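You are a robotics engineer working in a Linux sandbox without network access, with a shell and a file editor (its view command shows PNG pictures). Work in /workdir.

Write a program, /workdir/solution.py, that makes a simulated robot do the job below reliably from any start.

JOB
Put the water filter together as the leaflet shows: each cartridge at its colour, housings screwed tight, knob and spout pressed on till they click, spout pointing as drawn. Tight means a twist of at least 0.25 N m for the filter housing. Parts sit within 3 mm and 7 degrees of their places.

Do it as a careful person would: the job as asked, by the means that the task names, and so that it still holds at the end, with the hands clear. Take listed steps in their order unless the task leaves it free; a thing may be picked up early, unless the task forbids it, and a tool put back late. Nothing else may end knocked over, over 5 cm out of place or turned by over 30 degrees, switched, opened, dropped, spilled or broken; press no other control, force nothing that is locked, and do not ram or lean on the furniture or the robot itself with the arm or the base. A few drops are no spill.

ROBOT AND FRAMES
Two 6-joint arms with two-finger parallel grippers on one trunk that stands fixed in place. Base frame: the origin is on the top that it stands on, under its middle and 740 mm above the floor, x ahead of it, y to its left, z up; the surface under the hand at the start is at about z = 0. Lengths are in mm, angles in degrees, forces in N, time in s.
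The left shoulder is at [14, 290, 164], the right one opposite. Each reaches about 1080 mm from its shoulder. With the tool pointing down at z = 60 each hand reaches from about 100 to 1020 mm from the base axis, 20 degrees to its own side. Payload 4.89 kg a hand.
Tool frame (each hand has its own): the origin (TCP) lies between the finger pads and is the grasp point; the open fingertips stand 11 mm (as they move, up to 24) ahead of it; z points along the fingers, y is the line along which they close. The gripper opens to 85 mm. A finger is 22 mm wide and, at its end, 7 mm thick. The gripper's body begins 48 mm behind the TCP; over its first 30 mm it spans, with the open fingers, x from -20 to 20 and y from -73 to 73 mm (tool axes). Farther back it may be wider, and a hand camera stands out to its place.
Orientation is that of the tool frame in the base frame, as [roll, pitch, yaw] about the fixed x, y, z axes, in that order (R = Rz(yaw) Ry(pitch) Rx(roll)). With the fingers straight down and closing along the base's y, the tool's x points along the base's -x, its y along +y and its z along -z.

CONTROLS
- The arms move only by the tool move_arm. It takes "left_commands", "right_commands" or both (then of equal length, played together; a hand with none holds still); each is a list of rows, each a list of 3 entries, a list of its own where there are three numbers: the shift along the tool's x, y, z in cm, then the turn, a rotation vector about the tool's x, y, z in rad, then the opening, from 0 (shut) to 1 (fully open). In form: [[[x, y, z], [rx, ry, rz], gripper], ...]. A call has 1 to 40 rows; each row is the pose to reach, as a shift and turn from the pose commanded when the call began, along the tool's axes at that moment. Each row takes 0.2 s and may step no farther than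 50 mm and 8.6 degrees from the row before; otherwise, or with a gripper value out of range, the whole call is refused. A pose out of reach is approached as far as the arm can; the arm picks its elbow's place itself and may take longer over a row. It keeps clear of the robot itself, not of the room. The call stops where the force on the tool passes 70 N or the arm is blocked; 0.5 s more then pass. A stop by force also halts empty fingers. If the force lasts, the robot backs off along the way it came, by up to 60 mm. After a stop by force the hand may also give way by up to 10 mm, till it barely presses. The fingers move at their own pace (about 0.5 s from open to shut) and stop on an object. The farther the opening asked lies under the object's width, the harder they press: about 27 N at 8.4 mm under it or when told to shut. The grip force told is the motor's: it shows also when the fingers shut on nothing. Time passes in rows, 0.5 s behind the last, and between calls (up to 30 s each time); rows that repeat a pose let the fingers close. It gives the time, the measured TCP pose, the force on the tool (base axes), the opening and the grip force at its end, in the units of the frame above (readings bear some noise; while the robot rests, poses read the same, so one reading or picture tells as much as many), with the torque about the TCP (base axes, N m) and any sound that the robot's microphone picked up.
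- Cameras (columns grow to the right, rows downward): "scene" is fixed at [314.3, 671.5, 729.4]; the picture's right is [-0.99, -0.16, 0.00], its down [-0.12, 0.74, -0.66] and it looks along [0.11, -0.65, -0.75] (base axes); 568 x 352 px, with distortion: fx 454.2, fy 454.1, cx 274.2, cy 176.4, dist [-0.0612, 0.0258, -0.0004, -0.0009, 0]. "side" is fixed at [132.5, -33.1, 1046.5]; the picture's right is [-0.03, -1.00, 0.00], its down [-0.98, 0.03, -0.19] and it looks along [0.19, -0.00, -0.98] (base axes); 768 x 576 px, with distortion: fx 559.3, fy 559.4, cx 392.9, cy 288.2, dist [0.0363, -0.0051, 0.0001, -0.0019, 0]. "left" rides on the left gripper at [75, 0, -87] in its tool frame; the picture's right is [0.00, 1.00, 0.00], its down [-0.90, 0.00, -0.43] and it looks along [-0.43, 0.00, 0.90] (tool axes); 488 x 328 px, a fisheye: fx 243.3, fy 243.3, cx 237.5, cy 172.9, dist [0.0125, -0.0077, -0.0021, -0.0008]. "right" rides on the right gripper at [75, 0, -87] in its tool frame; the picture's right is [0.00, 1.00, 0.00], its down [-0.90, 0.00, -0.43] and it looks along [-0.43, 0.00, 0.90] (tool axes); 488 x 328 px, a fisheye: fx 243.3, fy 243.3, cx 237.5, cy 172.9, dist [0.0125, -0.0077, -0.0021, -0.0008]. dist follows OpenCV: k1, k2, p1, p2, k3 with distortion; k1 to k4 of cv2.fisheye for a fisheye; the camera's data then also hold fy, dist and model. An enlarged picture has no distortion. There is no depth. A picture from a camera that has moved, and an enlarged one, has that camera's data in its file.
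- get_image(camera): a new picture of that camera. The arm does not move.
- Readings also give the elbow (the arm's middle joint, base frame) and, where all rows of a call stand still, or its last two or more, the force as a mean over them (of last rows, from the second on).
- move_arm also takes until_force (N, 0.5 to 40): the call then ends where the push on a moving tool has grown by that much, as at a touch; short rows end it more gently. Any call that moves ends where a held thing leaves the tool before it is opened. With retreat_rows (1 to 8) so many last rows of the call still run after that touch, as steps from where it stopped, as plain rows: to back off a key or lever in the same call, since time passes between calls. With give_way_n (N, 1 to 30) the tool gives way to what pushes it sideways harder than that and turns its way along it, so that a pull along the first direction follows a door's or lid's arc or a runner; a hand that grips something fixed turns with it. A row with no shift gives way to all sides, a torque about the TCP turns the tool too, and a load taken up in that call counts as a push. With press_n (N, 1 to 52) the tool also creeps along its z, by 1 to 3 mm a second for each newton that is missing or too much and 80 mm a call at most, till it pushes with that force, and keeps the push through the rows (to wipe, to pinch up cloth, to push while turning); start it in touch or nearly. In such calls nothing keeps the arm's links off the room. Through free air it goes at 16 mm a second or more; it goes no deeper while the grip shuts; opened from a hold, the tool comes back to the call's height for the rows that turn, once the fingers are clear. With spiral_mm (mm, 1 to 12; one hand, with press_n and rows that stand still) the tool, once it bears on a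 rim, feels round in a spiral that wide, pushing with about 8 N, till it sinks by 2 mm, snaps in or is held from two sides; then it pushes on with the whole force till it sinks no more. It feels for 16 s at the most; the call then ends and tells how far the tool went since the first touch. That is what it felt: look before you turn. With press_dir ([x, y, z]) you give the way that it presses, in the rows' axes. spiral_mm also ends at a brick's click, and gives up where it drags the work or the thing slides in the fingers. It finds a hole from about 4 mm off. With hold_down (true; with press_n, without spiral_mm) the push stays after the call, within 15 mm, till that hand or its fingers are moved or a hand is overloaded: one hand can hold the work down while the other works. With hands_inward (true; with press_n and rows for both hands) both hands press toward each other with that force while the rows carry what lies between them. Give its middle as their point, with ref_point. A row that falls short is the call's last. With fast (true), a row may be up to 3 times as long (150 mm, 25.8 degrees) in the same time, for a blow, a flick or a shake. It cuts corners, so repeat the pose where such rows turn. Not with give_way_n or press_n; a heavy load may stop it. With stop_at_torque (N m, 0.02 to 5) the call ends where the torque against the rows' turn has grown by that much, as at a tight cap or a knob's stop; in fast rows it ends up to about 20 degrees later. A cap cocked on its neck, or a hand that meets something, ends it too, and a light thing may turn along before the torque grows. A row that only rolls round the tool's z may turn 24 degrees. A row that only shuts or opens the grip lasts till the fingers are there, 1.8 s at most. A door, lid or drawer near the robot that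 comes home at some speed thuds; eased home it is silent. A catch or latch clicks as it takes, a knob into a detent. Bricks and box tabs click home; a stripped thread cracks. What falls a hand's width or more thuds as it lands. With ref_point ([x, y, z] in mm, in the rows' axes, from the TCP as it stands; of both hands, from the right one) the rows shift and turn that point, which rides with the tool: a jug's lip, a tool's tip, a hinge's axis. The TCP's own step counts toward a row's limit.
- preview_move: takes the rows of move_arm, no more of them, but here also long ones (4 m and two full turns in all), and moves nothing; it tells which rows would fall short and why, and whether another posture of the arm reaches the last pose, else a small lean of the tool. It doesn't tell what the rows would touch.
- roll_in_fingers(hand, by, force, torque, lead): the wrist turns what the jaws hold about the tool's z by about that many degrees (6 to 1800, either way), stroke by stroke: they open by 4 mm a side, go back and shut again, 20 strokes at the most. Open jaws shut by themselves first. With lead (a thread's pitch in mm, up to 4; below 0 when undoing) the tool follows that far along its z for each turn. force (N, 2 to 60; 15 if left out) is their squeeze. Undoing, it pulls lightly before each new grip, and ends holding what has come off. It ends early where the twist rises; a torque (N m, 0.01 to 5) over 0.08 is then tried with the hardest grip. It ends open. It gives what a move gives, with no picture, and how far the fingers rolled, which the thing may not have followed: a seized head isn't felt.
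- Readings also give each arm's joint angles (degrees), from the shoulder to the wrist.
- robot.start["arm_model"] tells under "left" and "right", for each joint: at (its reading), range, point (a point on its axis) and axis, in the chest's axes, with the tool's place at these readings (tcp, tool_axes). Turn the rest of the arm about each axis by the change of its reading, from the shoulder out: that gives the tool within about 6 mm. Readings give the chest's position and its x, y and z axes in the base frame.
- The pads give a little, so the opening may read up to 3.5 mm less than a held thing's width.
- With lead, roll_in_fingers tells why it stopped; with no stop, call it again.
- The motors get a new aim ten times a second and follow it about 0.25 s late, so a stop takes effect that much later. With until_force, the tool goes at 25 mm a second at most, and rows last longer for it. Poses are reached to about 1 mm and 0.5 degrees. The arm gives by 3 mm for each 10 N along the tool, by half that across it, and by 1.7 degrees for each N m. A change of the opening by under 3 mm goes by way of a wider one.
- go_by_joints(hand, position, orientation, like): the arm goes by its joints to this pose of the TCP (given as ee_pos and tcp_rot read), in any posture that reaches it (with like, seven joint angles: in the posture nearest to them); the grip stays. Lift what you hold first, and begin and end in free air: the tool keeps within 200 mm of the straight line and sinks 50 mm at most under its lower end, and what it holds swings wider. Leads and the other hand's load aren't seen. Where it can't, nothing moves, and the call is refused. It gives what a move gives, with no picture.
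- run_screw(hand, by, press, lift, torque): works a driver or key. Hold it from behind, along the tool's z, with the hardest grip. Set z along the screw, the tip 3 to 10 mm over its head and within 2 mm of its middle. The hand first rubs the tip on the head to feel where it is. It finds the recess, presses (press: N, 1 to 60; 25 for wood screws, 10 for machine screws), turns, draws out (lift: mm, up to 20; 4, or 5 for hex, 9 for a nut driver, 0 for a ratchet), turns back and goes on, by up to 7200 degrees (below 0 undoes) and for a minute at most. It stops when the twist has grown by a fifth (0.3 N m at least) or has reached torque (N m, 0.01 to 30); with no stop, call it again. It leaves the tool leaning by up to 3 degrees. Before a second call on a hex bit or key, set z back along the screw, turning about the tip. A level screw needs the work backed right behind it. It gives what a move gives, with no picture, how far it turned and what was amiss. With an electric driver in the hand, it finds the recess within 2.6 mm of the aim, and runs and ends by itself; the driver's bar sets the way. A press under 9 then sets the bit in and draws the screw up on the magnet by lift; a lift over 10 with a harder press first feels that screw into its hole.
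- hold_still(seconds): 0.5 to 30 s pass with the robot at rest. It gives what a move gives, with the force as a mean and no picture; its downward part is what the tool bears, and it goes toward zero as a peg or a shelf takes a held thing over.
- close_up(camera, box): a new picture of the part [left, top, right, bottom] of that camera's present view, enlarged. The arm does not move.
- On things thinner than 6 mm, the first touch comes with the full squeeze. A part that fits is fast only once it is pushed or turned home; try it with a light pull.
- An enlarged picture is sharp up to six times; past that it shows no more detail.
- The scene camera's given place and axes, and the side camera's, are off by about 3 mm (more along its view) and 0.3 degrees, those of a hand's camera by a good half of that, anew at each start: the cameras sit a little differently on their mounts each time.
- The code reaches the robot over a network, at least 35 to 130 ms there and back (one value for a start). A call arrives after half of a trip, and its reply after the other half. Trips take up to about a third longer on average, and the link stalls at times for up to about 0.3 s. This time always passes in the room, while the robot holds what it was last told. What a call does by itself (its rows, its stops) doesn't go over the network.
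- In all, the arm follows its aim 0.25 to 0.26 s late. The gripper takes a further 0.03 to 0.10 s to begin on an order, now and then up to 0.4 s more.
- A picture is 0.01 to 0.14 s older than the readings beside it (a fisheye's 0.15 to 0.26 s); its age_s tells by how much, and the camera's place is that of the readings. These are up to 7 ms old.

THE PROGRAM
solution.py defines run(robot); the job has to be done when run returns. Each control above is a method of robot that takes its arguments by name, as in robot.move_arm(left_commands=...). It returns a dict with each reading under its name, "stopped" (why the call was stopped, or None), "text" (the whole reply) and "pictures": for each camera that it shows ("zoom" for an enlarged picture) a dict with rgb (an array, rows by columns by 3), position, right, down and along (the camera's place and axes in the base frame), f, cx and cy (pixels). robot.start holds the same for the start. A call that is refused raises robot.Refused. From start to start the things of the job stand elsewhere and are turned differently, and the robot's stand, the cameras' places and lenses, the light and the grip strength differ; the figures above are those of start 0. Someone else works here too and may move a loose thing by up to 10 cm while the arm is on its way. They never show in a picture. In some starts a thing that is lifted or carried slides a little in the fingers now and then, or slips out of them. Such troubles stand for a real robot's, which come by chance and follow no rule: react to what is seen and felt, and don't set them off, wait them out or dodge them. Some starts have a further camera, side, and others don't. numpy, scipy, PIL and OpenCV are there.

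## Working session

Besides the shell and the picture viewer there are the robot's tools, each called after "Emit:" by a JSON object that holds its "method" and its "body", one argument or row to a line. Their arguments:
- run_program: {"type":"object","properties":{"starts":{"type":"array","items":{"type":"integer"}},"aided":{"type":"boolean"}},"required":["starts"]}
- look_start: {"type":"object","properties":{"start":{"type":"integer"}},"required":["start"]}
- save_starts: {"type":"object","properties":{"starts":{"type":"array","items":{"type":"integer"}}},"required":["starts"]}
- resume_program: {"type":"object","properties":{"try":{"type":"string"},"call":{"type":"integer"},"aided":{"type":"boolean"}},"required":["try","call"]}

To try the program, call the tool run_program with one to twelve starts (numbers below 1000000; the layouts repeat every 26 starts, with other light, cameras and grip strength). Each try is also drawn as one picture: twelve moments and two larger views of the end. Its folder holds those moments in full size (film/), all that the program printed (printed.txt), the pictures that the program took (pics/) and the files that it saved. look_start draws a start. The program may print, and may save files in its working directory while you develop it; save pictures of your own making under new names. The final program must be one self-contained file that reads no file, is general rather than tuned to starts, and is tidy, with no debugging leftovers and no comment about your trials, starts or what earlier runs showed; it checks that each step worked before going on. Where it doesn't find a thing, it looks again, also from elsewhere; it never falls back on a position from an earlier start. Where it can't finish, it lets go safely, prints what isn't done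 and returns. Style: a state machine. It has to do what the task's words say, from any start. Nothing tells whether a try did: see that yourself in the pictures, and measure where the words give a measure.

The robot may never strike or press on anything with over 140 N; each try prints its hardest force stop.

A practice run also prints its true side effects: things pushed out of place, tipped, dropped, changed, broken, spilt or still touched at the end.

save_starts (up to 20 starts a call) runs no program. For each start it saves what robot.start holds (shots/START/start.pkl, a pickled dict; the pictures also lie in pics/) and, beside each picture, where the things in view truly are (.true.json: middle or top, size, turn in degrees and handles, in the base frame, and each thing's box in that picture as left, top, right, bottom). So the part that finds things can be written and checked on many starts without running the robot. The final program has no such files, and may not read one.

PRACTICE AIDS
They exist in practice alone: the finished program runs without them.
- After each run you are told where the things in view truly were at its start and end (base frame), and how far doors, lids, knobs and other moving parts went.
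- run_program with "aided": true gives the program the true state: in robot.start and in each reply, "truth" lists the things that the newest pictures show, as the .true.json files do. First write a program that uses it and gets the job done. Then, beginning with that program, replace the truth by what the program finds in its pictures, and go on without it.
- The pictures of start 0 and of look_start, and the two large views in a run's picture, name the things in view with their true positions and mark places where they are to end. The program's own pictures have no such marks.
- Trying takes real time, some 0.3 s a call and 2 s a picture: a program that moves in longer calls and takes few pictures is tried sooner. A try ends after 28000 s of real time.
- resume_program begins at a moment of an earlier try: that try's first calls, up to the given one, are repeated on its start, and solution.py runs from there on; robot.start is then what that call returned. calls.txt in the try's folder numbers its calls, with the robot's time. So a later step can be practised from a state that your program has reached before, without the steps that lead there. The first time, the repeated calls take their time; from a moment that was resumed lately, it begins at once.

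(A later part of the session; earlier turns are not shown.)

```bash
cd /workdir; cat src/e_scene.py src/g_plan.py
```

```text
class Scene:
    """What is known to stand on the table. The parts that are home count as pieces of the base."""

    def __init__(self):
        self.base = self.leaflet = self.board = self.holder = None
        self.bounds = Thing(UNSEEN, Pose())
        self.loose = []
        self.mirages = []   # what was taken for a part, but was not there at a closer look
        self.unsure = []    # where the spout may stand, while it is not known where it is
        self.upset = False  # whether a part may have fallen over

    @property
    def things(self):
        fixed = (self.bounds, self.base, self.leaflet, self.board, self.holder)
        return [thing for thing in fixed if thing] + self.loose

    @property
    def spout_foot(self):
        return self.holder.pose.raised(SPOUT_IN_HOLDER).p

    def others(self, thing):
        return [other for other in self.things if other is not thing]

    def parts(self, kind):
        return [part for part in self.loose if part.kind is kind]

    def forget(self, kind):
        self.loose = [part for part in self.loose if part.kind is not kind]

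    def mount(self, part, spot):
        """Make a part that is home a piece of the base."""
        self.loose.remove(part)
        seat = Pose((*spot, part.kind.seat))
        pieces = [Solid(seat @ solid.pose, solid.half) for solid in part.kind.solids]
        self.base.kind = Kind(BASE.name, self.base.kind.solids + pieces)

    def find_stand(self, views, kind, known, in_front=()):
        """The base, the board or the holder: checked where it was, or else searched for."""
        others = self.loose + list(in_front)
        length, width, height = 2 * kind.solids[0].half

        def refined(view, pose, reach):
            return fit([view], Thing(kind, pose), vec(1, 1, 0, 0, 0, 100 / length) * reach / 2, reach, others)

        def best(fits):
            return max(fits, key=lambda found: found.support, default=Fit(None))

        found = best(refined(view, known.pose, 6) for view in views if known)
        if found.support < 0.55:
            avoided = [thing for thing in (self.base, self.board, self.holder, self.bounds)
                       if thing and thing is not known and thing.kind is not UNSEEN]
            fits = []
            for view in views:
                score, pose = find_plate(view, kind.colour, length, width, min(height, 27), range(-90, 90, 3),
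                                         others=avoided)
                poses = [pose, pose @ upright((0, 0, 0), 180)]
                if known:
                    poses = [max(poses, key=lambda pose: pose.R[:, 0] @ known.pose.R[:, 0])]
                fits += [refined(view, pose, 8) for pose in poses if score > 0.3]
            if best(fits).support > found.support + 0.1:
                found = best(fits)
        return Thing(kind, found.pose) if found.support > 0.35 else None

    def find_base(self, views, in_front=(), tolerance=0):
        """Tell whether the base shows. A shift within the tolerance is put down to the pictures."""
        base = self.find_stand(views, self.base.kind if self.base else BASE, self.base, in_front)
        if base and not self.base:
            self.base, self.bounds = base, Thing(SURROUNDINGS, base.pose)
        if base and norm(base.pose(BASE.box.hull) - self.base.pose(BASE.box.hull)).max() > tolerance:
            self.base = base
        return base is not None

    def find_leaflet(self, views):
        yaws = heading(self.base.pose.R[:, 0]) + np.arange(-30, 31, 3)
        score, pose = max((find_plate(view, "white", 420, 0, 0, yaws, (1, 0, 0, 0), [self.base, self.bounds])
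                           for view in views), key=lambda found: found[0])
        if score > 0.35:
            self.leaflet = Thing(LEAFLET, pose)

    def find_supports(self, views):
        self.board = self.find_stand(views, BOARD, self.board) or self.board
        self.holder = self.find_stand(views, HOLDER, self.holder) or self.holder

    def score(self, views, part, others):
        """How well a part matches the pictures in which it should be plain to see; None if there are none."""
        scores = []
        for view in views:
            free, pixels = uncovered(view, part.kind, others), view.project(part.skin)
            if np.mean(view.shows(pixels) * sample(free, pixels[None])[0]) > 0.6:
                scores.append(match(view, part, free, 7)[0])
        return np.mean(scores) - 0.1 * part.is_lying if scores else None

    def distrust(self, part):
        """By how much a match counts less where there have been mirages."""
        return 0.2 * sum(mirage.kind is part.kind and norm(mirage.middle - part.middle) < 20 for mirage in self.mirages)

    def search(self, views, kind, count, instead=None):
        """The likeliest parts of a kind that are not known yet, at most so many."""
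        others = self.others(instead)
        guesses = [(view, part) for view in views
                   for part in find_parts(view, kind, others, kind.tilts if self.upset else (0,))]
        scored = [((self.score(views, part, others) or kind.least_score) - self.distrust(part), view, part)
                  for view, part in guesses]
        found = []
        for score, view, part in sorted(scored, key=lambda item: -item[0]):
            if len(found) < count and score >= kind.least_score and is_possible(view, part, found):
                found.append(Thing(kind, part.pose, is_doubtful=self.upset))
        return found

    def follow(self, views):
        """Keep up with the loose parts that have been moved."""
        for part in self.loose:
            others = self.others(part)
            score = None if part.kind is SPOUT else self.score(views, part, others)
            if score is not None and score < part.kind.least_score:
                for found in self.search(views, part.kind, 1, instead=part):
                    is_near = self.upset or norm(found.pose.p - part.pose.p) < 130
                    if is_near and (self.score(views, found, others) or 0) > 1.4 * score:
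                        part.pose, part.is_doubtful = found.pose, found.is_doubtful

    def complete(self, views, kinds):
        """Look for the parts that are wanted and not known; the black ones last, as they are easily mistaken."""
        for kind in sorted(dict.fromkeys(kinds), key=lambda kind: kind.colour == "black"):
            lacking = kinds.count(kind) - len(self.parts(kind))
            if lacking > 0:
                self.loose += self.search(views, kind, lacking)
        return all(len(self.parts(kind)) >= kinds.count(kind) for kind in kinds)

    def likely_poses(self, part, view, tilts):
        """The ways of resting about its place that match a picture best, for a part that may have fallen."""
        kind, others = part.kind, self.others(part)
        free, place = uncovered(view, kind, others), (*part.middle[:2], resting_height(part.middle, others))
        found = [match(view, Thing(kind, posture.shifted(place)), free, 55) for posture in postures(kind, tilts)]
        return [thing.pose for _, thing in sorted(found, key=lambda item: -item[0])[:25]]

    def identify(self, part, view, zooms):
        """Find out how a part rests, be it askew on something else; tell whether it is there at all.

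        The last of the enlarged pictures is taken from the view.
        """
        kind, others = part.kind, self.others(part)
        if kind is SPOUT:
            part.close_looks = tuple(zooms)
            return self.confirm(part, view, fit_fallen_spout(zooms, part.middle, 50, others), FALLEN_SUPPORT)
        guesses = self.likely_poses(part, view, kind.tilts)
        if 90 in kind.tilts:
            guesses += find_lying(view, kind, part.middle, 55)[:8]
        found = best_fit(zooms, kind, guesses + [part.pose], (4, 4, 0, 0, 0, 5), 5, others)
        if kind.leans and len(zooms) > 1:
            guesses = [found.pose] + self.likely_poses(part, view, kind.leans)
            askew = best_fit(zooms, kind, guesses, (4, 4, 5, 5, 5, 5), 5, others)
            found = askew if askew.evidence > 1.3 * max(found.evidence, 10) else found
        return self.confirm(part, view, found)

    def measure(self, part, view, closer):
        """Find a part's place exactly, from a close view and its enlargement; tell whether it is there at all."""
        kind, others = part.kind, self.others(part)
        if kind is SPOUT and part.is_standing:
            is_in_holder = self.holder and self.holder.distance(part.pose.p[None])[0] < 0
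            found = fit_standing_spout(closer, [self.spout_foot if is_in_holder else part.pose.p], others)
        elif kind is SPOUT:
            found = fit_spout([*part.close_looks, closer], [part.pose], others)
        else:
            found = best_fit([closer], kind, [part.pose], (4, 4, 0, 0, 0, 5 * part.is_lying), 8, others)
        return self.confirm(part, view, found)

    def confirm(self, part, view, found, least_for_spout=SPOUT_SUPPORT):
        """Take over a fit or, if it is too poor, dismiss the part."""
        seen = Thing(part.kind, found.pose)
        if part.kind is SPOUT:
            is_there = found.support > least_for_spout
        else:
            score, leniency = self.score([view], seen, self.others(part)) or 1, 0.6 if seen.is_lying else 1
            is_there = found.support > 0.25 * leniency and score >= part.kind.least_score * leniency
        if is_there:
            part.pose = found.pose
        else:
            self.dismiss(part)
        return is_there

    def dismiss(self, part):
        """Forget a part, and don't be taken in by it again."""
        self.loose.remove(part)
        self.mirages.append(part)

    def room(self, points, part):
        """How far points are from all but this part. The robot counts as bigger than it is, as it is hard to work near."""
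        robot = [MAST[0].distance(points) - 60] + [foot.distance(points) - 110 for foot in ARM_FEET]
        return np.min([thing.distance(points) for thing in self.others(part)] + robot, axis=0)

    def free_spots(self, part, radius):
        """Places on the table with this much room around them, the best first."""
        spots = self.base.pose(corners(np.arange(-360, 361, 40), np.arange(-300, 61, 40), [10]))
        room = self.room(spots, part) - radius
        order = np.argsort(norm(spots - part.middle) - 5 * np.minimum(room, 60))
        return [spots[i] * (1, 1, 0) for i in order if room[i] > 0 and spots[i, 0] > 100]

    def read_labels(self, view):
        """The cartridges in the order of the colours on the base's front."""
        patch = corners(np.linspace(-30, 30, 21), [0], (-6, -4, 4, 6))
        pixels = [view.project((self.base.pose @ label.pose)(patch))[None] for label in LABELS]
        return max(permutations(CARTRIDGES), key=lambda kinds: sum(
            sample(view.shade(kind.colour), at).mean() for kind, at in zip(kinds, pixels)))


# ---------------------------------------------------------------------------------------------
# Choosing a grasp
# ---------------------------------------------------------------------------------------------

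SQUEEZE = 9         # the fingers are told to shut this much under a part's width
SHOVE = 60          # a part that no grasp reaches is pushed this far


class Goal(Enum):
    """Where a part is taken: to its seat, or to a free spot of the table from which it can be taken better."""
    SEAT = auto()
    UPRIGHT = auto()
    ON_SIDE = auto()


@dataclass
class Grasp:
    arm: Arm
    part: Thing
    hold: Pose      # the tool in the part's frame
    goal: Goal
    cost: float
    setbacks: int = 0

    @property
    def tool(self):
        return self.part.pose @ self.hold


def slant(tool):
    return 180 - tool.tilt


def holds(part, lean, goal):
    """The ways to hold a part with the tool this far off its axis, each from the deepest to the shallowest.

    A part is held by its top, unless it is to lie on its side: then by its foot, or anywhere if it lies already.
    """
    kind = part.kind
    pinches, depth, yaws, leans = [kind.pinch], kind.depth, range(0, 360, 15), {lean, -lean}
    ends = [Pose()]
    if kind is SPOUT and part.is_lying:
        pinches, depth, leans = TUBE_PINCHES, TUBE_DEPTH, [lean]     # with the plug on the camera's side
    elif kind is SPOUT:
        yaws = (0, 180)
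    elif goal is Goal.ON_SIDE and part.is_lying:
        ends, pinches = [Pose(), kind.reversal], [kind.pinch, kind.height / 2 * UP]
    elif goal is Goal.ON_SIDE:
        ends = [kind.reversal]
    for end, pinch, yaw, lean in product(ends, pinches, yaws, leans):
        tool = end @ tool_pose(pinch, yaw, lean)
        yield [tool @ Pose((0, 0, share * depth - fingertip(kind.width))) for share in (1, 0.75, 0.5, 0.33)]


def effort(arm, tool, width, part=None, slack=0, play=FINGER_PLAY):
    """How awkward it is to hold a part of this width at a tool pose and above it; infinite where it can't be done."""
    qs = [arm.kinematics.reach(tool.raised(height)) for height in (0, HOVER / 3, HOVER)]
    if any(q is None for q in qs):
        return np.inf
    spare = np.concatenate([arm.room(qs, gap, ignore=[part], other=PARKS[0]) - WORK_ROOM
                            for gap in {width, width + play}])
    if spare.min() < -slack:
        return np.inf
    cramped = np.maximum(14 - spare.min(axis=1), 0).mean()
    elbow, swing, roll = qs[0][[2, 4, 5]]
    folded = np.maximum([elbow - 145, abs(swing - 90) - 40, 0.1 * (abs(roll) - 120)], 0).sum()
    return slant(tool) + 2 * cramped + folded


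def placings(arm, part, hold, goal, seat, slack=0):
    """The part's poses at its goal that this hold allows, each with its cost, the best first."""
    kind, found = part.kind, []
    if goal is Goal.SEAT:
        lift = 3.5 - min(hand_bottom(hold, kind.width), 0)
        for yaw in range(0, 360, 15) if kind is not SPOUT else range(-105, 106, 15) if part.is_lying else [0]:
            pose = seat @ upright((0, 0, 0), yaw)
            tool = (pose @ hold).raised(lift)
            view_across = tool.R[:, 0] @ seat.R[:, 1]
            cost = effort(arm, tool, kind.width, part, slack)
            if kind is SPOUT and part.is_lying and effort(arm, tool @ BACK_OFF, kind.width, part, slack) == np.inf:
                continue
            found.append((cost + 8 * (1 - abs(view_across)) + 4 * view_across, pose))
    else:
        posture = kind.resting(turn(Y, 90 * (goal is Goal.ON_SIDE)) @ turn(UP, -heading(hold.axis)))
        posture = posture.raised(np.clip(-hand_bottom(posture @ hold, kind.width), 0, 5 * slack))
        radius = (kind.height if goal is Goal.ON_SIDE else kind.width) / 2 + 25
        for rank, spot in enumerate(arm.rig.scene.free_spots(part, radius)[:30]):
            poses = [upright(spot, yaw) @ posture for yaw in range(0, 360, 30)]
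            found += [(effort(arm, pose @ hold, kind.width, part, slack) + rank, pose) for pose in poses]
            if sum(cost < np.inf for cost, _ in found) >= 12:
                break
    return sorted((item for item in found if item[0] < np.inf), key=lambda item: item[0])


def grasps(rig, parts, lean, goal, seat, failed):
    """The best grasps on these parts from which they can be taken to the goal. Those that have failed come last,
    and are left out after the second time.
    """
    found = []
    for arm, part in product(rig.arms, parts):
        kind, placing_costs = part.kind, {}
        for depths in holds(part, lean, goal):
            tool = part.pose @ depths[0]
            if slant(tool) > 62 or abs(tool.R[2, 1]) > 0.55 or arm.kinematics.reach(tool) is None:
                continue
            costs = (effort(arm, part.pose @ hold, kind.width, part) + 10 * i for i, hold in enumerate(depths))
            cost, hold = next(((cost, hold) for cost, hold in zip(costs, depths) if cost < np.inf), (np.inf, None))
            if hold is None:
                continue
            alike = tuple(np.r_[hold.R[0 if kind is SPOUT else 2:].ravel(), hold.p[2] / 100].round(2))
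            if alike not in placing_costs:
                options = placings(arm, part, hold, goal, seat)
                placing_costs[alike] = options[0][0] if options else np.inf
            turning = np.abs(arm.kinematics.joints(tool) - arm.joints).max()
            cost += placing_costs[alike] + 0.03 * turning + 6 * (not arm.other.is_parked())
            cost += 0.01 * norm(tool.p - seat.p) + 0.03 * norm(tool.p - arm.kinematics.base)
            cost += 30 * abs(tool.R[2, 1]) + (0, 30, np.inf)[min(sum(is_close(tool, other) for other in failed), 2)]
            eye = (tool.raised(HOVER) @ CAMERA).p
            cost += 25 * any(solid.hides(eye, part.middle[None], 15)[0] for solid in MAST)
            if kind is SPOUT:
                cost += 25 * (hold.R[0, 0] > 0.5)   # the gooseneck would hide the plug from the camera
                hand = hand_spheres(kind.width + FINGER_PLAY)
                cost += 0 if np.all(part.distance((part.pose @ hold)(hand[:, :3])) > hand[:, 3]) else np.inf
            if cost < np.inf:
                found.append(Grasp(arm, part, hold, goal, cost))
    return sorted(found, key=lambda grasp: grasp.cost)[:8]


def tactics(part):
    """The goals and leans with which to try to take a part, in the order of choice."""
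    if part.kind is SPOUT:
        return [(Goal.SEAT, lean) for lean in ((60, 75, 45, 90) if part.is_lying else (0, 15, 30, 45))]
    if part.is_standing:
        by_table = [(Goal.UPRIGHT, lean) for lean in (0, 30, 45, 60)]
        return [(Goal.SEAT, 0), (Goal.SEAT, 15), *by_table, (Goal.SEAT, 30)]
    by_top = [(Goal.UPRIGHT, lean) for lean in (60, 70, 45, 90, 30) if part.is_lying]
    return by_top + [(Goal.ON_SIDE, lean) for lean in ((90, 70, 45) if part.is_lying else (45, 60, 35))]


def shoves(rig, part):
    """Arms, with the poses between which their shut fingers can push a part to more room, the best first."""
    obstacles = rig.scene.others(part) + MAST + ARM_FEET

    def room(shift):
        return np.minimum(rig.scene.room(part.skin + shift, part), 40).mean()

    def is_open(shift):
        return all(thing.distance(part.skin + shift).min() > min(thing.distance(part.skin).min(), 0) - 4
                   for thing in obstacles)

    def gain(way):
        """The room that is won for each push, where it may take several."""
        pushes = takewhile(lambda count: is_open(count * way), (0.2, 0.5, 1, 2, 3, 4))
        return max([(room(count * way) - room(0)) / count for count in pushes if count >= 1], default=0)

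    ways = circle(SHOVE, 0, 24) @ turn(UP, heading(part.pose.axis)).T
    for way in sorted((way for way in ways if gain(way) > 0), key=gain, reverse=True):
        for lean, height in product((0, 25, -25, 50, -50), (0.5, 0.15, 0.85)):
            behind = part.pose(height * part.kind.height * UP) - np.linspace(0, 2, 71)[:, None] * way
            tips = behind[np.argmax(part.distance(behind) > 16)] - part.kind.width / 4 * UP
            for arm, yaw in product(sorted(rig.arms, key=lambda arm: norm(arm.kinematics.base - tips)), range(0, 360, 30)):
                start = tool_pose(tips, yaw, lean) @ Pose((0, 0, -fingertip(0)))
                end = start.shifted(way * (1 + 10 / SHOVE))
                if effort(arm, start, 0, play=0) + effort(arm, end, 0, part, play=0) < np.inf:
                    yield arm, start, end


def likeliest_hole(touches):
    """Where the socket's hole lies, going by how far the plug sank into its funnel at these points."""
    spots = corners(*2 * [np.arange(-10, 10.1, 0.5)], [0])
    funnel = np.interp(norm(spots[:, None, :2] - touches[:, :2]), (0.5, 1.5, 3.8), (12, 4, 0))
    sunk = touches[:, 2].max() - touches[:, 2]
    return spots[np.argmin((norm(spots) / 4) ** 2 + np.minimum((funnel - sunk) ** 2, 9).sum(axis=1))]


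def outlooks(rig, part, faces, angle, nearest, tried):
    """Arms and tool poses from which a face of a part is seen at about this angle to its axis, the best first.

    Each face is given as a pose whose z points into it. The poses that have been tried come later.
    """
    found = []
    for face, yaw, lean, distance in product(faces, range(0, 360, 30), (-20, 0, 20), nearest + vec(0, 70, 160)):
        camera = tool_pose((0, 0, 0), yaw, lean) @ CAMERA
        eye, off = face.p - distance * camera.axis, abs(turn_angle(turn_onto(face.axis, camera.axis)) - angle)
        if off < 57 and not any(thing.hides(eye, face.p[None] + 10 * UP, 5)[0] for thing in rig.scene.others(part)):
            tool = tool_pose(eye - camera.p, yaw, lean)
            cost = distance + 3 * off + 50 * sum(turn_angle(tool.R.T @ pose.R) < 10 and norm(tool.p - pose.p) < 50
                                                 for pose in tried)
            found += [(cost + 0.1 * (norm(tool.p - arm.pose.p) + norm(tool.p - arm.kinematics.base)), arm, tool)
                      for arm in rig.arms]
    return ((arm, tool) for _, arm, tool in sorted(found, key=lambda item: item[0])
            if effort(arm, tool, FULL_GAP, slack=-10, play=0) < np.inf)
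```

```bash
cd /workdir; cat src/d_vision.py
```

```text
# ---------------------------------------------------------------------------------------------
# Seeing
# ---------------------------------------------------------------------------------------------

TABLE_AREA = vec(-100, -560), vec(760, 680)
FISHEYE_CIRCLE = 268


def ramp(values, low, high):
    return np.clip((values - low) / (high - low), 0, 1)


def sample(image, pixels):
    pixels = np.asarray(pixels, np.float32)
    return cv2.remap(image, pixels[..., 0], pixels[..., 1], cv2.INTER_LINEAR, borderMode=cv2.BORDER_REPLICATE)


def paint(mask, polygon, value=1):
    cv2.fillPoly(mask, [np.round(np.clip(polygon, -5000, 5000) * 16).astype(np.int32)], value, shift=4)


def tool_of(picture):
    """Where the tool was when its camera took a picture."""
    axes = Rotation.from_matrix(np.transpose([picture[name] for name in ("right", "down", "along")]))
    return Pose(picture["position"], axes.as_matrix()) @ CAMERA.inverse()


class View:
    """A hand camera's picture, with the place from which it was taken."""

    def __init__(self, picture, tool, mount, robot_spheres, cast=None):
        self.tool, self.mount = tool, mount
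        self.rgb = picture["rgb"].astype(np.float32)
        self.size = vec(*self.rgb.shape[1::-1])
        self.focal, self.centre = picture["f"], vec(picture["cx"], picture["cy"]) - 0.5
        self.is_fisheye = picture.get("model") == "fisheye"
        self.angles = np.linspace(0, 1.5, 1500)
        powers = self.angles[:, None] ** vec(1, 3, 5, 7, 9)
        self.radii = powers @ vec(1, *picture["dist"]) if self.is_fisheye else np.tan(self.angles)
        self.radii = np.maximum.accumulate(self.radii)
        self.blind = self.robot_mask(robot_spheres)
        self.light = np.log(cv2.GaussianBlur(self.rgb, (0, 0), 0.6) + 4)
        self.cast = self.table_colour() if cast is None else cast
        self.shades = {}

    @property
    def pose(self):
        return self.tool @ self.mount

    def pixels(self, points):
        """Where points given in the camera's frame appear."""
        aside = np.maximum(np.hypot(points[..., 0], points[..., 1]), 1e-9)
        radius = np.interp(np.arctan2(aside, points[..., 2]), self.angles, self.radii)
        return self.centre + self.focal * (radius / aside)[..., None] * points[..., :2]

    def project(self, points):
        return self.pixels(self.pose.inverse()(points))

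    def onto(self, pixels, height):
        """The points at this height that the pixels show."""
        flat = (pixels - self.centre) / self.focal
        angle = np.interp(norm(flat), self.radii, self.angles)[..., None]
        ray = np.concatenate([np.sin(angle) * unit(flat), np.cos(angle)], axis=-1) @ self.pose.R.T
        return self.pose.p + ray * ((height - self.pose.p[2]) / np.minimum(ray[..., 2:], -0.01))

    def scale(self, point):
        """Pixels per mm at a point."""
        return self.focal / norm(point - self.pose.p)

    def shows(self, pixels):
        within = np.clip(pixels, 2, self.size - 3)
        column, row = np.moveaxis(within.round().astype(int), -1, 0)
        return np.all(within == pixels, axis=-1) & (self.blind[row, column] == 0)

    def robot_mask(self, spheres):
        """Where the robot, or the lens's rim, covers the table."""
        mask = np.zeros(self.rgb.shape[:2], np.uint8)
        if self.is_fisheye:
            mask = cv2.circle(mask + 1, tuple(self.centre.round().astype(int)), FISHEYE_CIRCLE, 0, -1)
        for centre, radius in zip(self.pose.inverse()(spheres[:, :3]), spheres[:, 3]):
            distance = norm(centre)
            if centre[2] > 0.3 * distance and distance > 1.6 * radius:
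                rim = circle(radius, np.sqrt(distance ** 2 - radius ** 2), 20)
                paint(mask, self.pixels(rim @ turn_onto(UP, centre / distance).T))
        return mask

    def table_colour(self):
        """The table's red and blue against its green, which tells the colour of the light."""
        pixels = self.project(corners(np.linspace(130, 480, 30), np.linspace(-330, 480, 40), [0]))
        light = sample(self.light, pixels[None, self.shows(pixels)])[0]
        return np.median(light[:, ::2] - light[:, 1:2], axis=0)

    def shade(self, colour):
        """How much each pixel looks like this colour: 0 for not at all, 1 for clearly."""
        if colour not in self.shades:
            self.shades[colour] = self.new_shade(colour).astype(np.float32)
        return self.shades[colour]

    def new_shade(self, colour):
        bright = self.light.mean(axis=2)
        usual = np.median(bright[self.blind == 0])
        red, blue = np.moveaxis(self.light[..., ::2] - self.light[..., 1:2] - self.cast, 2, 0)
        if colour == "black":
            span = int(min(self.focal * 80 / self.pose.p[2], 300))
            seen = np.where(self.blind, usual, bright)
            around = cv2.morphologyEx(seen, cv2.MORPH_CLOSE, np.ones((span, span), np.uint8))
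            darkness = np.maximum(around - bright - 0.1, 0) / 0.8   # it goes on past 1, to stand out in a shadow
            return darkness * ramp(np.hypot(red - 0.09, blue + 0.06), 0.32, 0.16)
        if colour == "red":
            return ramp(np.expm1(red) * np.exp(self.light[..., 1] - usual), 0.15, 0.55) * ramp(red + blue, -0.1, 0.1)
        if colour == "brown":
            return ramp(red, 0.14, 0.32) * ramp(-blue - red, 0.2, 0.05)
        if colour == "yellow":
            return ramp(-blue - np.abs(red), 0.05, 0.3)
        if colour == "green":
            return ramp(np.minimum(-red, -blue), 0.1, 0.3)
        if colour == "blue":
            return ramp(blue - red, 0.1, 0.45) * ramp(blue, 0, 0.1)
        return 2 * bright + 3 * (red - blue) if colour == "white" else -2 * bright

    def outline(self, solid, placed, spacing=4):
        """Points along the outline of a solid, whose frame is `placed` in the camera's frame."""
        facing = Pose(R=turn_onto(UP, unit(placed(solid.pose.p)))).inverse()
        points = facing(placed(solid.hull))
        flat = points[:, :2] / np.maximum(points[:, 2:], 1)
        order = cv2.convexHull(flat.astype(np.float32), returnPoints=False).ravel()
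        loop = solid.hull[np.r_[order, order[0]]]
        way = np.r_[0, np.cumsum(norm(np.diff(self.pixels(placed(loop)), axis=0)) + 1e-6)]
        stops = np.linspace(0, way[-1], int(np.clip(way[-1] / spacing, 16, 240)), endpoint=False)
        points, onward = (np.stack([np.interp(stops + step, way, column, period=way[-1]) for column in loop.T], 1)
                          for step in (0, 0.5))
        along = unit(self.pixels(placed(onward)) - self.pixels(placed(points)))
        return points, along[:, ::-1] * (1, -1)

    def silhouette(self, solid, pose):
        placed = self.pose.inverse() @ pose
        return self.pixels(placed(self.outline(solid, placed, 3)[0]))

    def edges(self, pixels, normals, colour, reach):
        """Along each normal: how far out the part's edge lies, and how clear it is (0 to 1)."""
        blur = 0.9 if self.is_fisheye else 1.5
        steps = np.arange(-np.ceil(reach + 3 * blur), np.ceil(reach + 3 * blur) + 0.1, 0.5)
        lines = pixels[:, None] + steps[:, None] * normals[:, None]
        contrast = norm(gaussian_filter1d(sample(self.rgb, lines), 1.6 * blur, axis=1, order=1)) * 5 * blur
        if colour in ("chrome", "crease"):
            fall = contrast / 70
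        else:
            fall = -gaussian_filter1d(sample(self.shade(colour), lines), 2 * blur, axis=1, order=1) * 6 * blur
        liking = np.tanh(fall) * np.exp(-0.5 * (steps / reach) ** 2) * (np.abs(steps) <= reach) * self.shows(lines)
        rows, rough = np.arange(len(pixels)), liking.argmax(axis=1)
        close = np.abs(steps - steps[rough, None]) <= 1.2 * blur
        best = np.clip((contrast * close).argmax(axis=1), 1, len(steps) - 2)
        before, peak, after = (contrast[rows, best + i] for i in (-1, 0, 1))
        vertex = np.clip((after - before) / np.maximum(2 * (2 * peak - before - after), 1e-6), -1, 1)
        return steps[best] + 0.5 * vertex, ramp(fall[rows, rough], 0.08, 0.45) * (liking[rows, rough] > 0)


@dataclass
class Fit:
    pose: Pose
    mount_error: Pose = Pose()
    support: float = 0      # the share of the outline that lies on edges, in the direction where it is least
    evidence: float = 0     # how many points of the outline lie on edges, less a part of those that don't


def visible_outline(view, kind, placed, others, spacing):
    """The coloured outline of a thing, without what the robot or other things hide."""
    eye, in_room = placed.inverse().p, view.pose @ placed
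    for solid in kind.solids:
        if solid.colour is None:
            continue
        points, normals = view.outline(solid, placed, spacing)
        pixels = view.pixels(placed(points))
        free = view.shows(pixels) & view.shows(pixels + 2 * normals)
        nearer = points + 3 * unit(eye - points)
        for piece in kind.solids:
            if piece is not solid:
                free &= ~piece.hides(eye, points - 8 * unit(eye - points) if piece.colour == solid.colour else nearer, 0)
        for thing in others:
            free &= ~thing.hides(view.pose.p, in_room(points + 9 * unit(eye - points)), 2)
        if free.any():
            yield solid.colour, points[free], pixels[free], normals[free]


def fit(views, thing, spread, reach, others=(), held=False, mount_spread=(0,) * 6):
    """Move a thing, and if asked the camera's mount, until its outline lies on the pictures' edges.

    `spread` tells how far it may shift and turn: about its middle along the base's axes or, when
    it is held, about the TCP along the tool's. The first search for edges goes `reach` mm wide.
    """
    pivot = Pose() if held else Pose(thing.middle)
    scale = vec(*spread, *mount_spread)
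    active = np.eye(12)[scale > 0] * scale

    def poses(x):
        values = x @ active
        return pivot @ nudge(values[:6]) @ pivot.inverse() @ thing.pose, nudge(values[6:])

    def placed(view, pose, mount_error):
        return ((view.mount if held else view.pose) @ mount_error).inverse() @ pose

    def find_marks(x, reach):
        for view in views:
            here = placed(view, *poses(x))
            density = view.focal / norm(here(thing.kind.height / 2 * UP))
            for colour, points, pixels, normals in visible_outline(view, thing.kind, here, others,
                                                                   3 if view.is_fisheye else 6):
                offsets, clarity = view.edges(pixels, normals, colour, max(reach * density, 2))
                yield view, points, pixels + offsets[:, None] * normals, normals, clarity, max(0.6, 0.2 * density)

    def misses(x):
        now = poses(x)
        return np.concatenate([((view.pixels(placed(view, *now)(points)) - found) * normals).sum(axis=1) / noise
                               for view, points, found, normals, _, noise in marks])

    x = np.zeros(len(active))
    for width in (reach, reach / 2, reach / 4, 0.8):
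        marks = list(find_marks(x, width))
        if not marks:
            return Fit(thing.pose)
        clarity = np.concatenate([mark[4] for mark in marks])
        slopes = np.stack([misses(x + 0.01 * e) - misses(x - 0.01 * e) for e in np.eye(len(x))], axis=1) / 0.02
        for slack in (2 + width, 1.5 + width / 2, 1.5 + width / 4, 1.5):
            miss = misses(x)
            weight = 0.25 * clarity / (1 + (miss / slack) ** 2) ** 2
            information = slopes.T @ (slopes * weight[:, None]) + np.eye(len(x))
            x = x - np.linalg.solve(information, slopes.T @ (weight * miss) + x)
    borne = (np.abs(misses(x)) < 2) * clarity
    facing = np.concatenate([mark[3] for mark in marks]) @ circle(1, 0, 12)[:6, :2].T
    weights = facing ** 4 + 0.03
    return Fit(*poses(x), np.min(borne @ weights / (weights.sum(axis=0) + 1)), np.sum(borne - 0.25))


def best_fit(views, kind, guesses, spread, reach, others=(), held=False):
    """Fit from several first guesses. The first is the likeliest, and stands unless another is clearly better."""
    def refined(pose):
        return fit(views, Thing(kind, pose), spread, reach, others, held)

    likeliest = refined(guesses[0])
    if likeliest.support > (0.68 if kind.colour == "chrome" else 0.85):
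        return likeliest
    best = max(map(refined, guesses[1:]), key=lambda found: found.evidence, default=likeliest)
    if best.evidence < 1.1 * max(likeliest.evidence, 0) + 2:
        return likeliest
    return max((best, refined(best.pose)), key=lambda found: found.evidence)


def fit_held(view, load):
    """How a part sits in the fingers, where it may have slid or swung."""
    kind, step = load.kind, min(np.degrees(7 / norm(load.pose.p)), 8)
    slides = [-slide * view.tool.R[2] for slide in (0, 6, 12, 19, 27)]
    swings = sorted(np.r_[-np.arange(step, 18, step), np.arange(0, 18, step)], key=abs)
    sways, spread = [0], (2, 0.5, 2, 0.5, 2, 0)
    if kind is SPOUT and load.pose.tilt > 135:
        sways, spread = (0, -4, 4), (2, 0.5, 2, 2, 2, 0)
    elif kind is SPOUT:
        slides = [along * load.pose.axis + across * np.cross(Y, load.pose.axis)
                  for along, across in product((0, -5, 5, -10, -15, -20), (0, -5, 5))]
        spread = 3, 0.5, 3, 2, 4, 0
    guesses = [Pose(slide, turn(X, sway) @ turn(Y, swing)) @ load.pose
               for slide, swing, sway in product(slides, swings, sways)]
    return best_fit([view], kind, guesses, spread, 3 if kind is SPOUT else 5, held=True)


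def has_hole(view, end, radius):
    """Whether a sharp edge runs round the middle of a part's end, as the rim of a hole does and a shadow does not."""
    spokes = np.stack([circle(share * radius, 0, 36) for share in np.linspace(0.15, 0.75, 41)], axis=1)
    light = gaussian_filter1d(sample(view.light.mean(axis=2), view.project(end(spokes))), 1, axis=0, mode="wrap")
    sharp, soft = (gaussian_filter1d(light, blur, axis=1, mode="nearest") for blur in (1.5, 4))
    return np.median(np.abs(sharp - soft)[:, 8:32].max(axis=1)) > 0.011


def find_plate(view, colour, length, width, height, yaws, sides=(1, 1, 1, 1), others=()):
    """The level rectangle at this height whose edges stand out best, and their share that shows.

    `sides` weighs its front, rear, left and right edge.
    """
    cell, size, best = 3, 440, (-1, None)
    middle = np.r_[np.mean(TABLE_AREA, axis=0), height]
    steps = cell * (np.arange(size) - size / 2)
    grid = middle + np.stack(np.meshgrid(steps, steps, [0]), axis=-1)[:, :, 0]
    pixels = view.project(grid)
    free = view.shows(pixels) & np.all((grid[..., :2] > TABLE_AREA[0]) & (grid[..., :2] < TABLE_AREA[1]), axis=-1)
    for thing in others:
        free &= thing.distance(grid) > 12
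    plan = cv2.GaussianBlur(sample(view.shade(colour), pixels), (0, 0), 0.8)
    rises = np.stack([cv2.Sobel(plan, cv2.CV_32F, *order) / 2 * free for order in ((1, 0), (0, 1))], axis=-1)
    half_length, half_width = round(length / 2 / cell), round(width / 2 / cell)
    for yaw in yaws:
        spin = cv2.getRotationMatrix2D((size / 2, size / 2), float(yaw), 1)
        turned = cv2.warpAffine(rises, spin, (size, size)) @ turn(UP, yaw)[:2, :2].astype(np.float32)
        ends, flanks = np.moveaxis(turned / (norm(turned)[..., None] + 0.15), 2, 0)
        ends, flanks = (cv2.boxFilter(image ** 3, -1, box, normalize=False, borderType=cv2.BORDER_CONSTANT)
                        for image, box in ((ends, (1, 2 * half_width + 1)), (flanks, (2 * half_length + 1, 1))))
        score = (sides[0] * np.roll(flanks, half_width, 0) - sides[1] * np.roll(flanks, -half_width, 0)
                 + sides[2] * np.roll(ends, half_length, 1) - sides[3] * np.roll(ends, -half_length, 1))
        score /= 2 * np.dot(sides, (half_length, half_length, half_width, half_width))
        row, column = np.unravel_index(score.argmax(), score.shape)
        if score[row, column] > best[0]:
            place = upright(middle * (1, 1, 0), yaw)((steps[column], steps[row], 0))
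            best = score[row, column], upright(place, yaw)
    return best


def postures(kind, tilts, step=15):
    """The poses in which a part rests on the table at these tilts, with its middle over the origin."""
    for tilt in tilts:
        rolls = (90, -90) if kind is SPOUT else (0,)
        yaws = range(0, 180 if kind in CARTRIDGES and tilt == 90 else 360, step) if tilt % 180 else (0,)
        yield from (kind.resting(turn(UP, yaw) @ turn(Y, tilt) @ turn(UP, roll)) for roll, yaw in product(rolls, yaws))


def grain(image):
    """The edges of a picture as vectors of twice their angle, so that it does not matter which side is darker."""
    across, down = (cv2.Sobel(np.atleast_3d(image), cv2.CV_32F, *order).reshape(*image.shape[:2], -1) / 8
                    for order in ((1, 0), (0, 1)))
    doubled = np.stack([across ** 2 - down ** 2, 2 * across * down], axis=-1).mean(axis=2)
    return doubled / (norm(doubled)[..., None] + 0.02 ** 2)


def find_lying(view, kind, around, reach, others=()):
    """Poses in which a part may lie within reach of a point, going by its outline from above; the best first."""
    cell, half = 1.5, kind.height / 2 + 20
    steps = np.arange(-reach - half, reach + half, cell)
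    pixels = view.project(corners(around[0] + steps, around[1] + steps, [kind.width / 2]))
    pixels = pixels.reshape(len(steps), -1, 2).swapaxes(0, 1)
    plan = sample(cv2.GaussianBlur(view.light, (0, 0), view.scale(around) * cell / 3), pixels)
    edges = grain(plan) * (view.shows(pixels) * sample(uncovered(view, kind, others), pixels))[..., None]
    edges, found = cv2.GaussianBlur(edges, (0, 0), 1), []
    for posture in postures(kind, [90], step=4):
        shape = np.zeros((int(2 * half / cell),) * 2, np.float32)
        for solid in kind.solids:
            paint(shape, cv2.convexHull(np.float32(posture(solid.hull)[:, :2] + half) / cell))
        stencil = grain(cv2.GaussianBlur(shape, (0, 0), 0.8) / 4)
        _, score, _, (column, row) = cv2.minMaxLoc(cv2.matchTemplate(edges, stencil, cv2.TM_CCORR))
        place = around[:2] + steps[[column, row]] + half
        found.append((score / norm(stencil).sum(), posture.shifted((*place, 0))))
    return [pose for _, pose in sorted(found, key=lambda item: -item[0])]


def flank_scores(views, fields, places, axes):
    """For rows of the spout's places and axes: how well both flanks of its tube lie on edges, from 0 to 1."""
    points, ways, radii = SPOUT.spine
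    total = seen = 0
    for view, field in zip(views, fields):
        centres = view.pose.inverse()(places[:, None] + points @ axes.swapaxes(1, 2))
        aside = radii * unit(np.cross(ways @ axes.swapaxes(1, 2) @ view.pose.R, centres))
        flanks = [view.pixels(centres + sign * aside) for sign in (1, -1)]
        x, y = np.moveaxis(unit(flanks[0] - flanks[1]), -1, 0)
        a, b = ((sample(field, flank) * np.stack([x * x - y * y, 2 * x * y], axis=-1)).sum(axis=-1) for flank in flanks)
        shown = view.shows(flanks[0]) & view.shows(flanks[1])
        total, seen = total + (shown * (a + b + 2 * np.minimum(a, b)) / 4).sum(axis=1), seen + shown.mean(axis=1)
    return total / len(points) / np.maximum(seen, 0.85 * len(views))


def fit_spout(views, guesses, others):
    """Fit the standing or lying spout, whose reflections mislead a plain fit unless it starts very near.

    So it is first searched for by ever smaller random changes to the best poses so far.
    """
    random, middle = np.random.default_rng(0), SPOUT.spine[0].mean(axis=0)
    places, axes = np.array([pose.p for pose in guesses]), np.array([pose.R for pose in guesses])
    is_lying, scales = guesses[0].tilt > 45, [float(view.scale(guesses[0](middle))) for view in views]
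    grains = [grain(scale * cv2.GaussianBlur(view.light, (0, 0), 0.35 * scale)) * (view.blind == 0)[..., None]
              for view, scale in zip(views, scales)]
    for spread in (8, 6, 5, 4, 3, 2, 1.5, 1):
        picks = random.integers(len(places), size=1500)
        shift, tip, roll = random.normal(size=(3, len(picks), 3)) * spread * random.random((len(picks), 1)) ** 0.5
        twist = (0.8 if is_lying else 0.05) * tip + 2.5 * roll[:, :1] * axes[picks, :, 2]
        turned = Rotation.from_rotvec(np.radians(twist)).as_matrix() @ axes[picks]
        moved = places[picks] + ((axes[picks] - turned) @ middle + shift if is_lying else 0.08 * shift)
        places, axes = np.r_[places, moved], np.r_[axes, turned]
        if is_lying:
            lowest = (places[:, 2:] + axes[:, 2] @ SPOUT.skin.T).min(axis=1)
            places[:, 2] += np.clip(lowest, 0, SEAL.seat) - lowest
        fields = [cv2.GaussianBlur(image, (0, 0), (0.45 + spread / 5) * scale) for image, scale in zip(grains, scales)]
        scores = flank_scores(views, fields, places, axes) - is_lying * (np.abs(axes[:, 2, 1]) < 0.7)
        best = np.argsort(-scores)[:60]
        places, axes = places[best], axes[best]
    spread = (2, 2, 2, 2, 2, 4) if is_lying else (1.5, 1.5, 1, 0.4, 0.4, 3)
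    found = fit(views, Thing(SPOUT, Pose(places[0], axes[0])), spread, 2.5, others)
    return Fit(found.pose, support=np.sqrt(found.support * max(scores.max(), 0)))


def fit_standing_spout(view, feet, others):
    """The best fit of a spout that stands at one of these points, whichever way it points."""
    return fit_spout([view], [upright(foot, yaw) for foot, yaw in product(feet, range(0, 360, 10))], others)


def fit_fallen_spout(views, around, reach, others):
    """The best fit of a spout that lies within reach of a point, flat or with one end on something."""
    guesses, fits = find_lying(views[-1], SPOUT, around, reach, others), []
    while guesses and len(fits) < 5:
        alike = [guess for guess in guesses if norm(guess.p - guesses[0].p) < 30]
        guesses = [guess for guess in guesses if guess not in alike]
        fits.append(fit_spout(views, alike[:8], others))
        if not is_possible(views[-1], Thing(SPOUT, fits[-1].pose), others):
            fits[-1].support *= 0.75
    return max(fits, key=lambda found: found.support)


def match(view, thing, free, reach):
    """Slide a part to where its colour fills its silhouette and stops there; also tell how well.

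    Only the pixels that are `free` count.
    """
    kind = thing.kind
    shapes = [view.silhouette(solid, thing.pose) for solid in kind.solids]
    density = view.scale(thing.middle)
    band, slide = int(np.clip(4 * density, 2, 6)), int(reach * density)
    low = np.floor(np.concatenate(shapes).min(axis=0)).astype(int) - band - 1
    high = np.ceil(np.concatenate(shapes).max(axis=0)).astype(int) + band + 2
    regions = np.zeros((len(shapes), *(high - low)[::-1]), np.uint8)
    for region, shape in zip(regions, shapes):
        paint(region, shape - low)
    if kind.hole:
        paint(regions[0], view.silhouette(kind.hole, thing.pose) - low, 0)
    whole = regions.max(axis=0)
    weighed = [(0.25, regions[0]), (0.75, regions[2])] if kind is HOUSING else [(1, whole)]
    around = cv2.dilate(whole, cv2.getStructuringElement(cv2.MORPH_ELLIPSE, (2 * band + 1,) * 2))
    weighed.append((-1, around > np.max([region for _, region in weighed], axis=0)))
    crop = np.float32([[1, 0, slide - low[0]], [0, 1, slide - low[1]]]), tuple(high - low + 2 * slide)
    shade, free = (cv2.warpAffine(image, *crop) for image in (view.shade(kind.colour) * free, free))

    def mean(region):
        total, count = (cv2.matchTemplate(image, np.float32(region), cv2.TM_CCORR) for image in (shade, free))
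        return total / np.maximum(count, 0.6 * region.sum() + 1)

    score = sum(weight * mean(region) for weight, region in weighed)
    shift = vec(*np.unravel_index(score.argmax(), score.shape))[::-1] - slide
    moved = view.onto(view.project(thing.middle) + shift, thing.middle[2]) - thing.middle
    return float(score.max()), Thing(kind, thing.pose.shifted(moved))


def uncovered(view, kind, others):
    """The pixels where a part of this kind could show and not be confused with another thing."""
    covered = cv2.dilate(view.blind, np.ones((11, 11) if kind.colour == "black" else (1, 1), np.uint8))
    for thing in others:
        if thing.kind.colour == "white":
            solids = thing.kind.solids[1:]
        else:
            is_dark = thing.kind in (BOARD, HOLDER) and kind.colour == "black"
            solids = thing.kind.solids if is_dark or thing.kind.width else []
        for solid in solids:
            paint(covered, view.silhouette(solid, thing.pose))
    return np.float32(covered == 0)


def is_possible(view, part, others):
    """Whether a part could be at this place and be seen there."""
    middle = part.middle
    if np.any(middle[:2] < TABLE_AREA[0]) or np.any(middle[:2] > TABLE_AREA[1]):
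        return False
    if any(solid.distance(part.skin).min() < -6 for solid in MAST + ARM_FEET):
        return False
    return not any(thing.distance(part.skin).min() < -6 or norm(thing.middle - middle) < thing.kind.width / 2
                   or thing.kind is LEAFLET and thing.hides(view.pose.p, middle[None], 0)[0] for thing in others)


def resting_height(point, others):
    """The height of the base, the board or the table under a point."""
    for thing in others:
        under = thing.kind.solids[0].distance(thing.pose.inverse()(point) * (1, 1, 0)) < 3
        if under and (thing.kind is BOARD or thing.kind.colour == "white"):
            return BOARD.height if thing.kind is BOARD else SEAL.seat
    return 0


def find_parts(view, kind, others, tilts):
    """The places where a picture seems to show a loose part of this kind, at one of these tilts."""
    free = uncovered(view, kind, others)
    mark, size = kind.mark.pose.p, 2 * kind.mark.half[0] * view.focal / max(view.pose.p[2], 100)
    blurred = cv2.GaussianBlur(view.shade(kind.colour) * free, (0, 0), size / (10 if kind is SEAL else 4))
    peaks = np.argwhere((blurred == cv2.dilate(blurred, np.ones((int(size / 2) | 1,) * 2))) & (blurred > 0.08))
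    peaks = peaks[np.argsort(-blurred[tuple(peaks.T)]), ::-1]
    points = view.onto(peaks, next(postures(kind, tilts))(mark)[2])
    wanted = np.all((points[:, :2] > TABLE_AREA[0]) & (points[:, :2] < TABLE_AREA[1]), axis=1)
    for thing in others:
        if thing.kind in (LEAFLET, SURROUNDINGS):
            wanted &= ~thing.hides(view.pose.p, points, -10)
    found = []
    for peak in peaks[wanted][:20]:
        floor = resting_height(view.onto(peak, 25), others) * UP
        guesses = []
        for posture in postures(kind, tilts):
            pose = posture.shifted(floor)
            pose = pose.shifted(view.onto(peak, pose(mark)[2]) - pose(mark))
            guesses.append(match(view, Thing(kind, pose), free, 0.7 * kind.width))
            if guesses[0][0] < 0.08:
                break
        for _, guess in {guesses[0], max(guesses, key=lambda guess: guess[0])}:
            found.append(match(view, guess, free, 8))
    return [part for score, part in found if score > kind.least_score and is_possible(view, part, others)]
```

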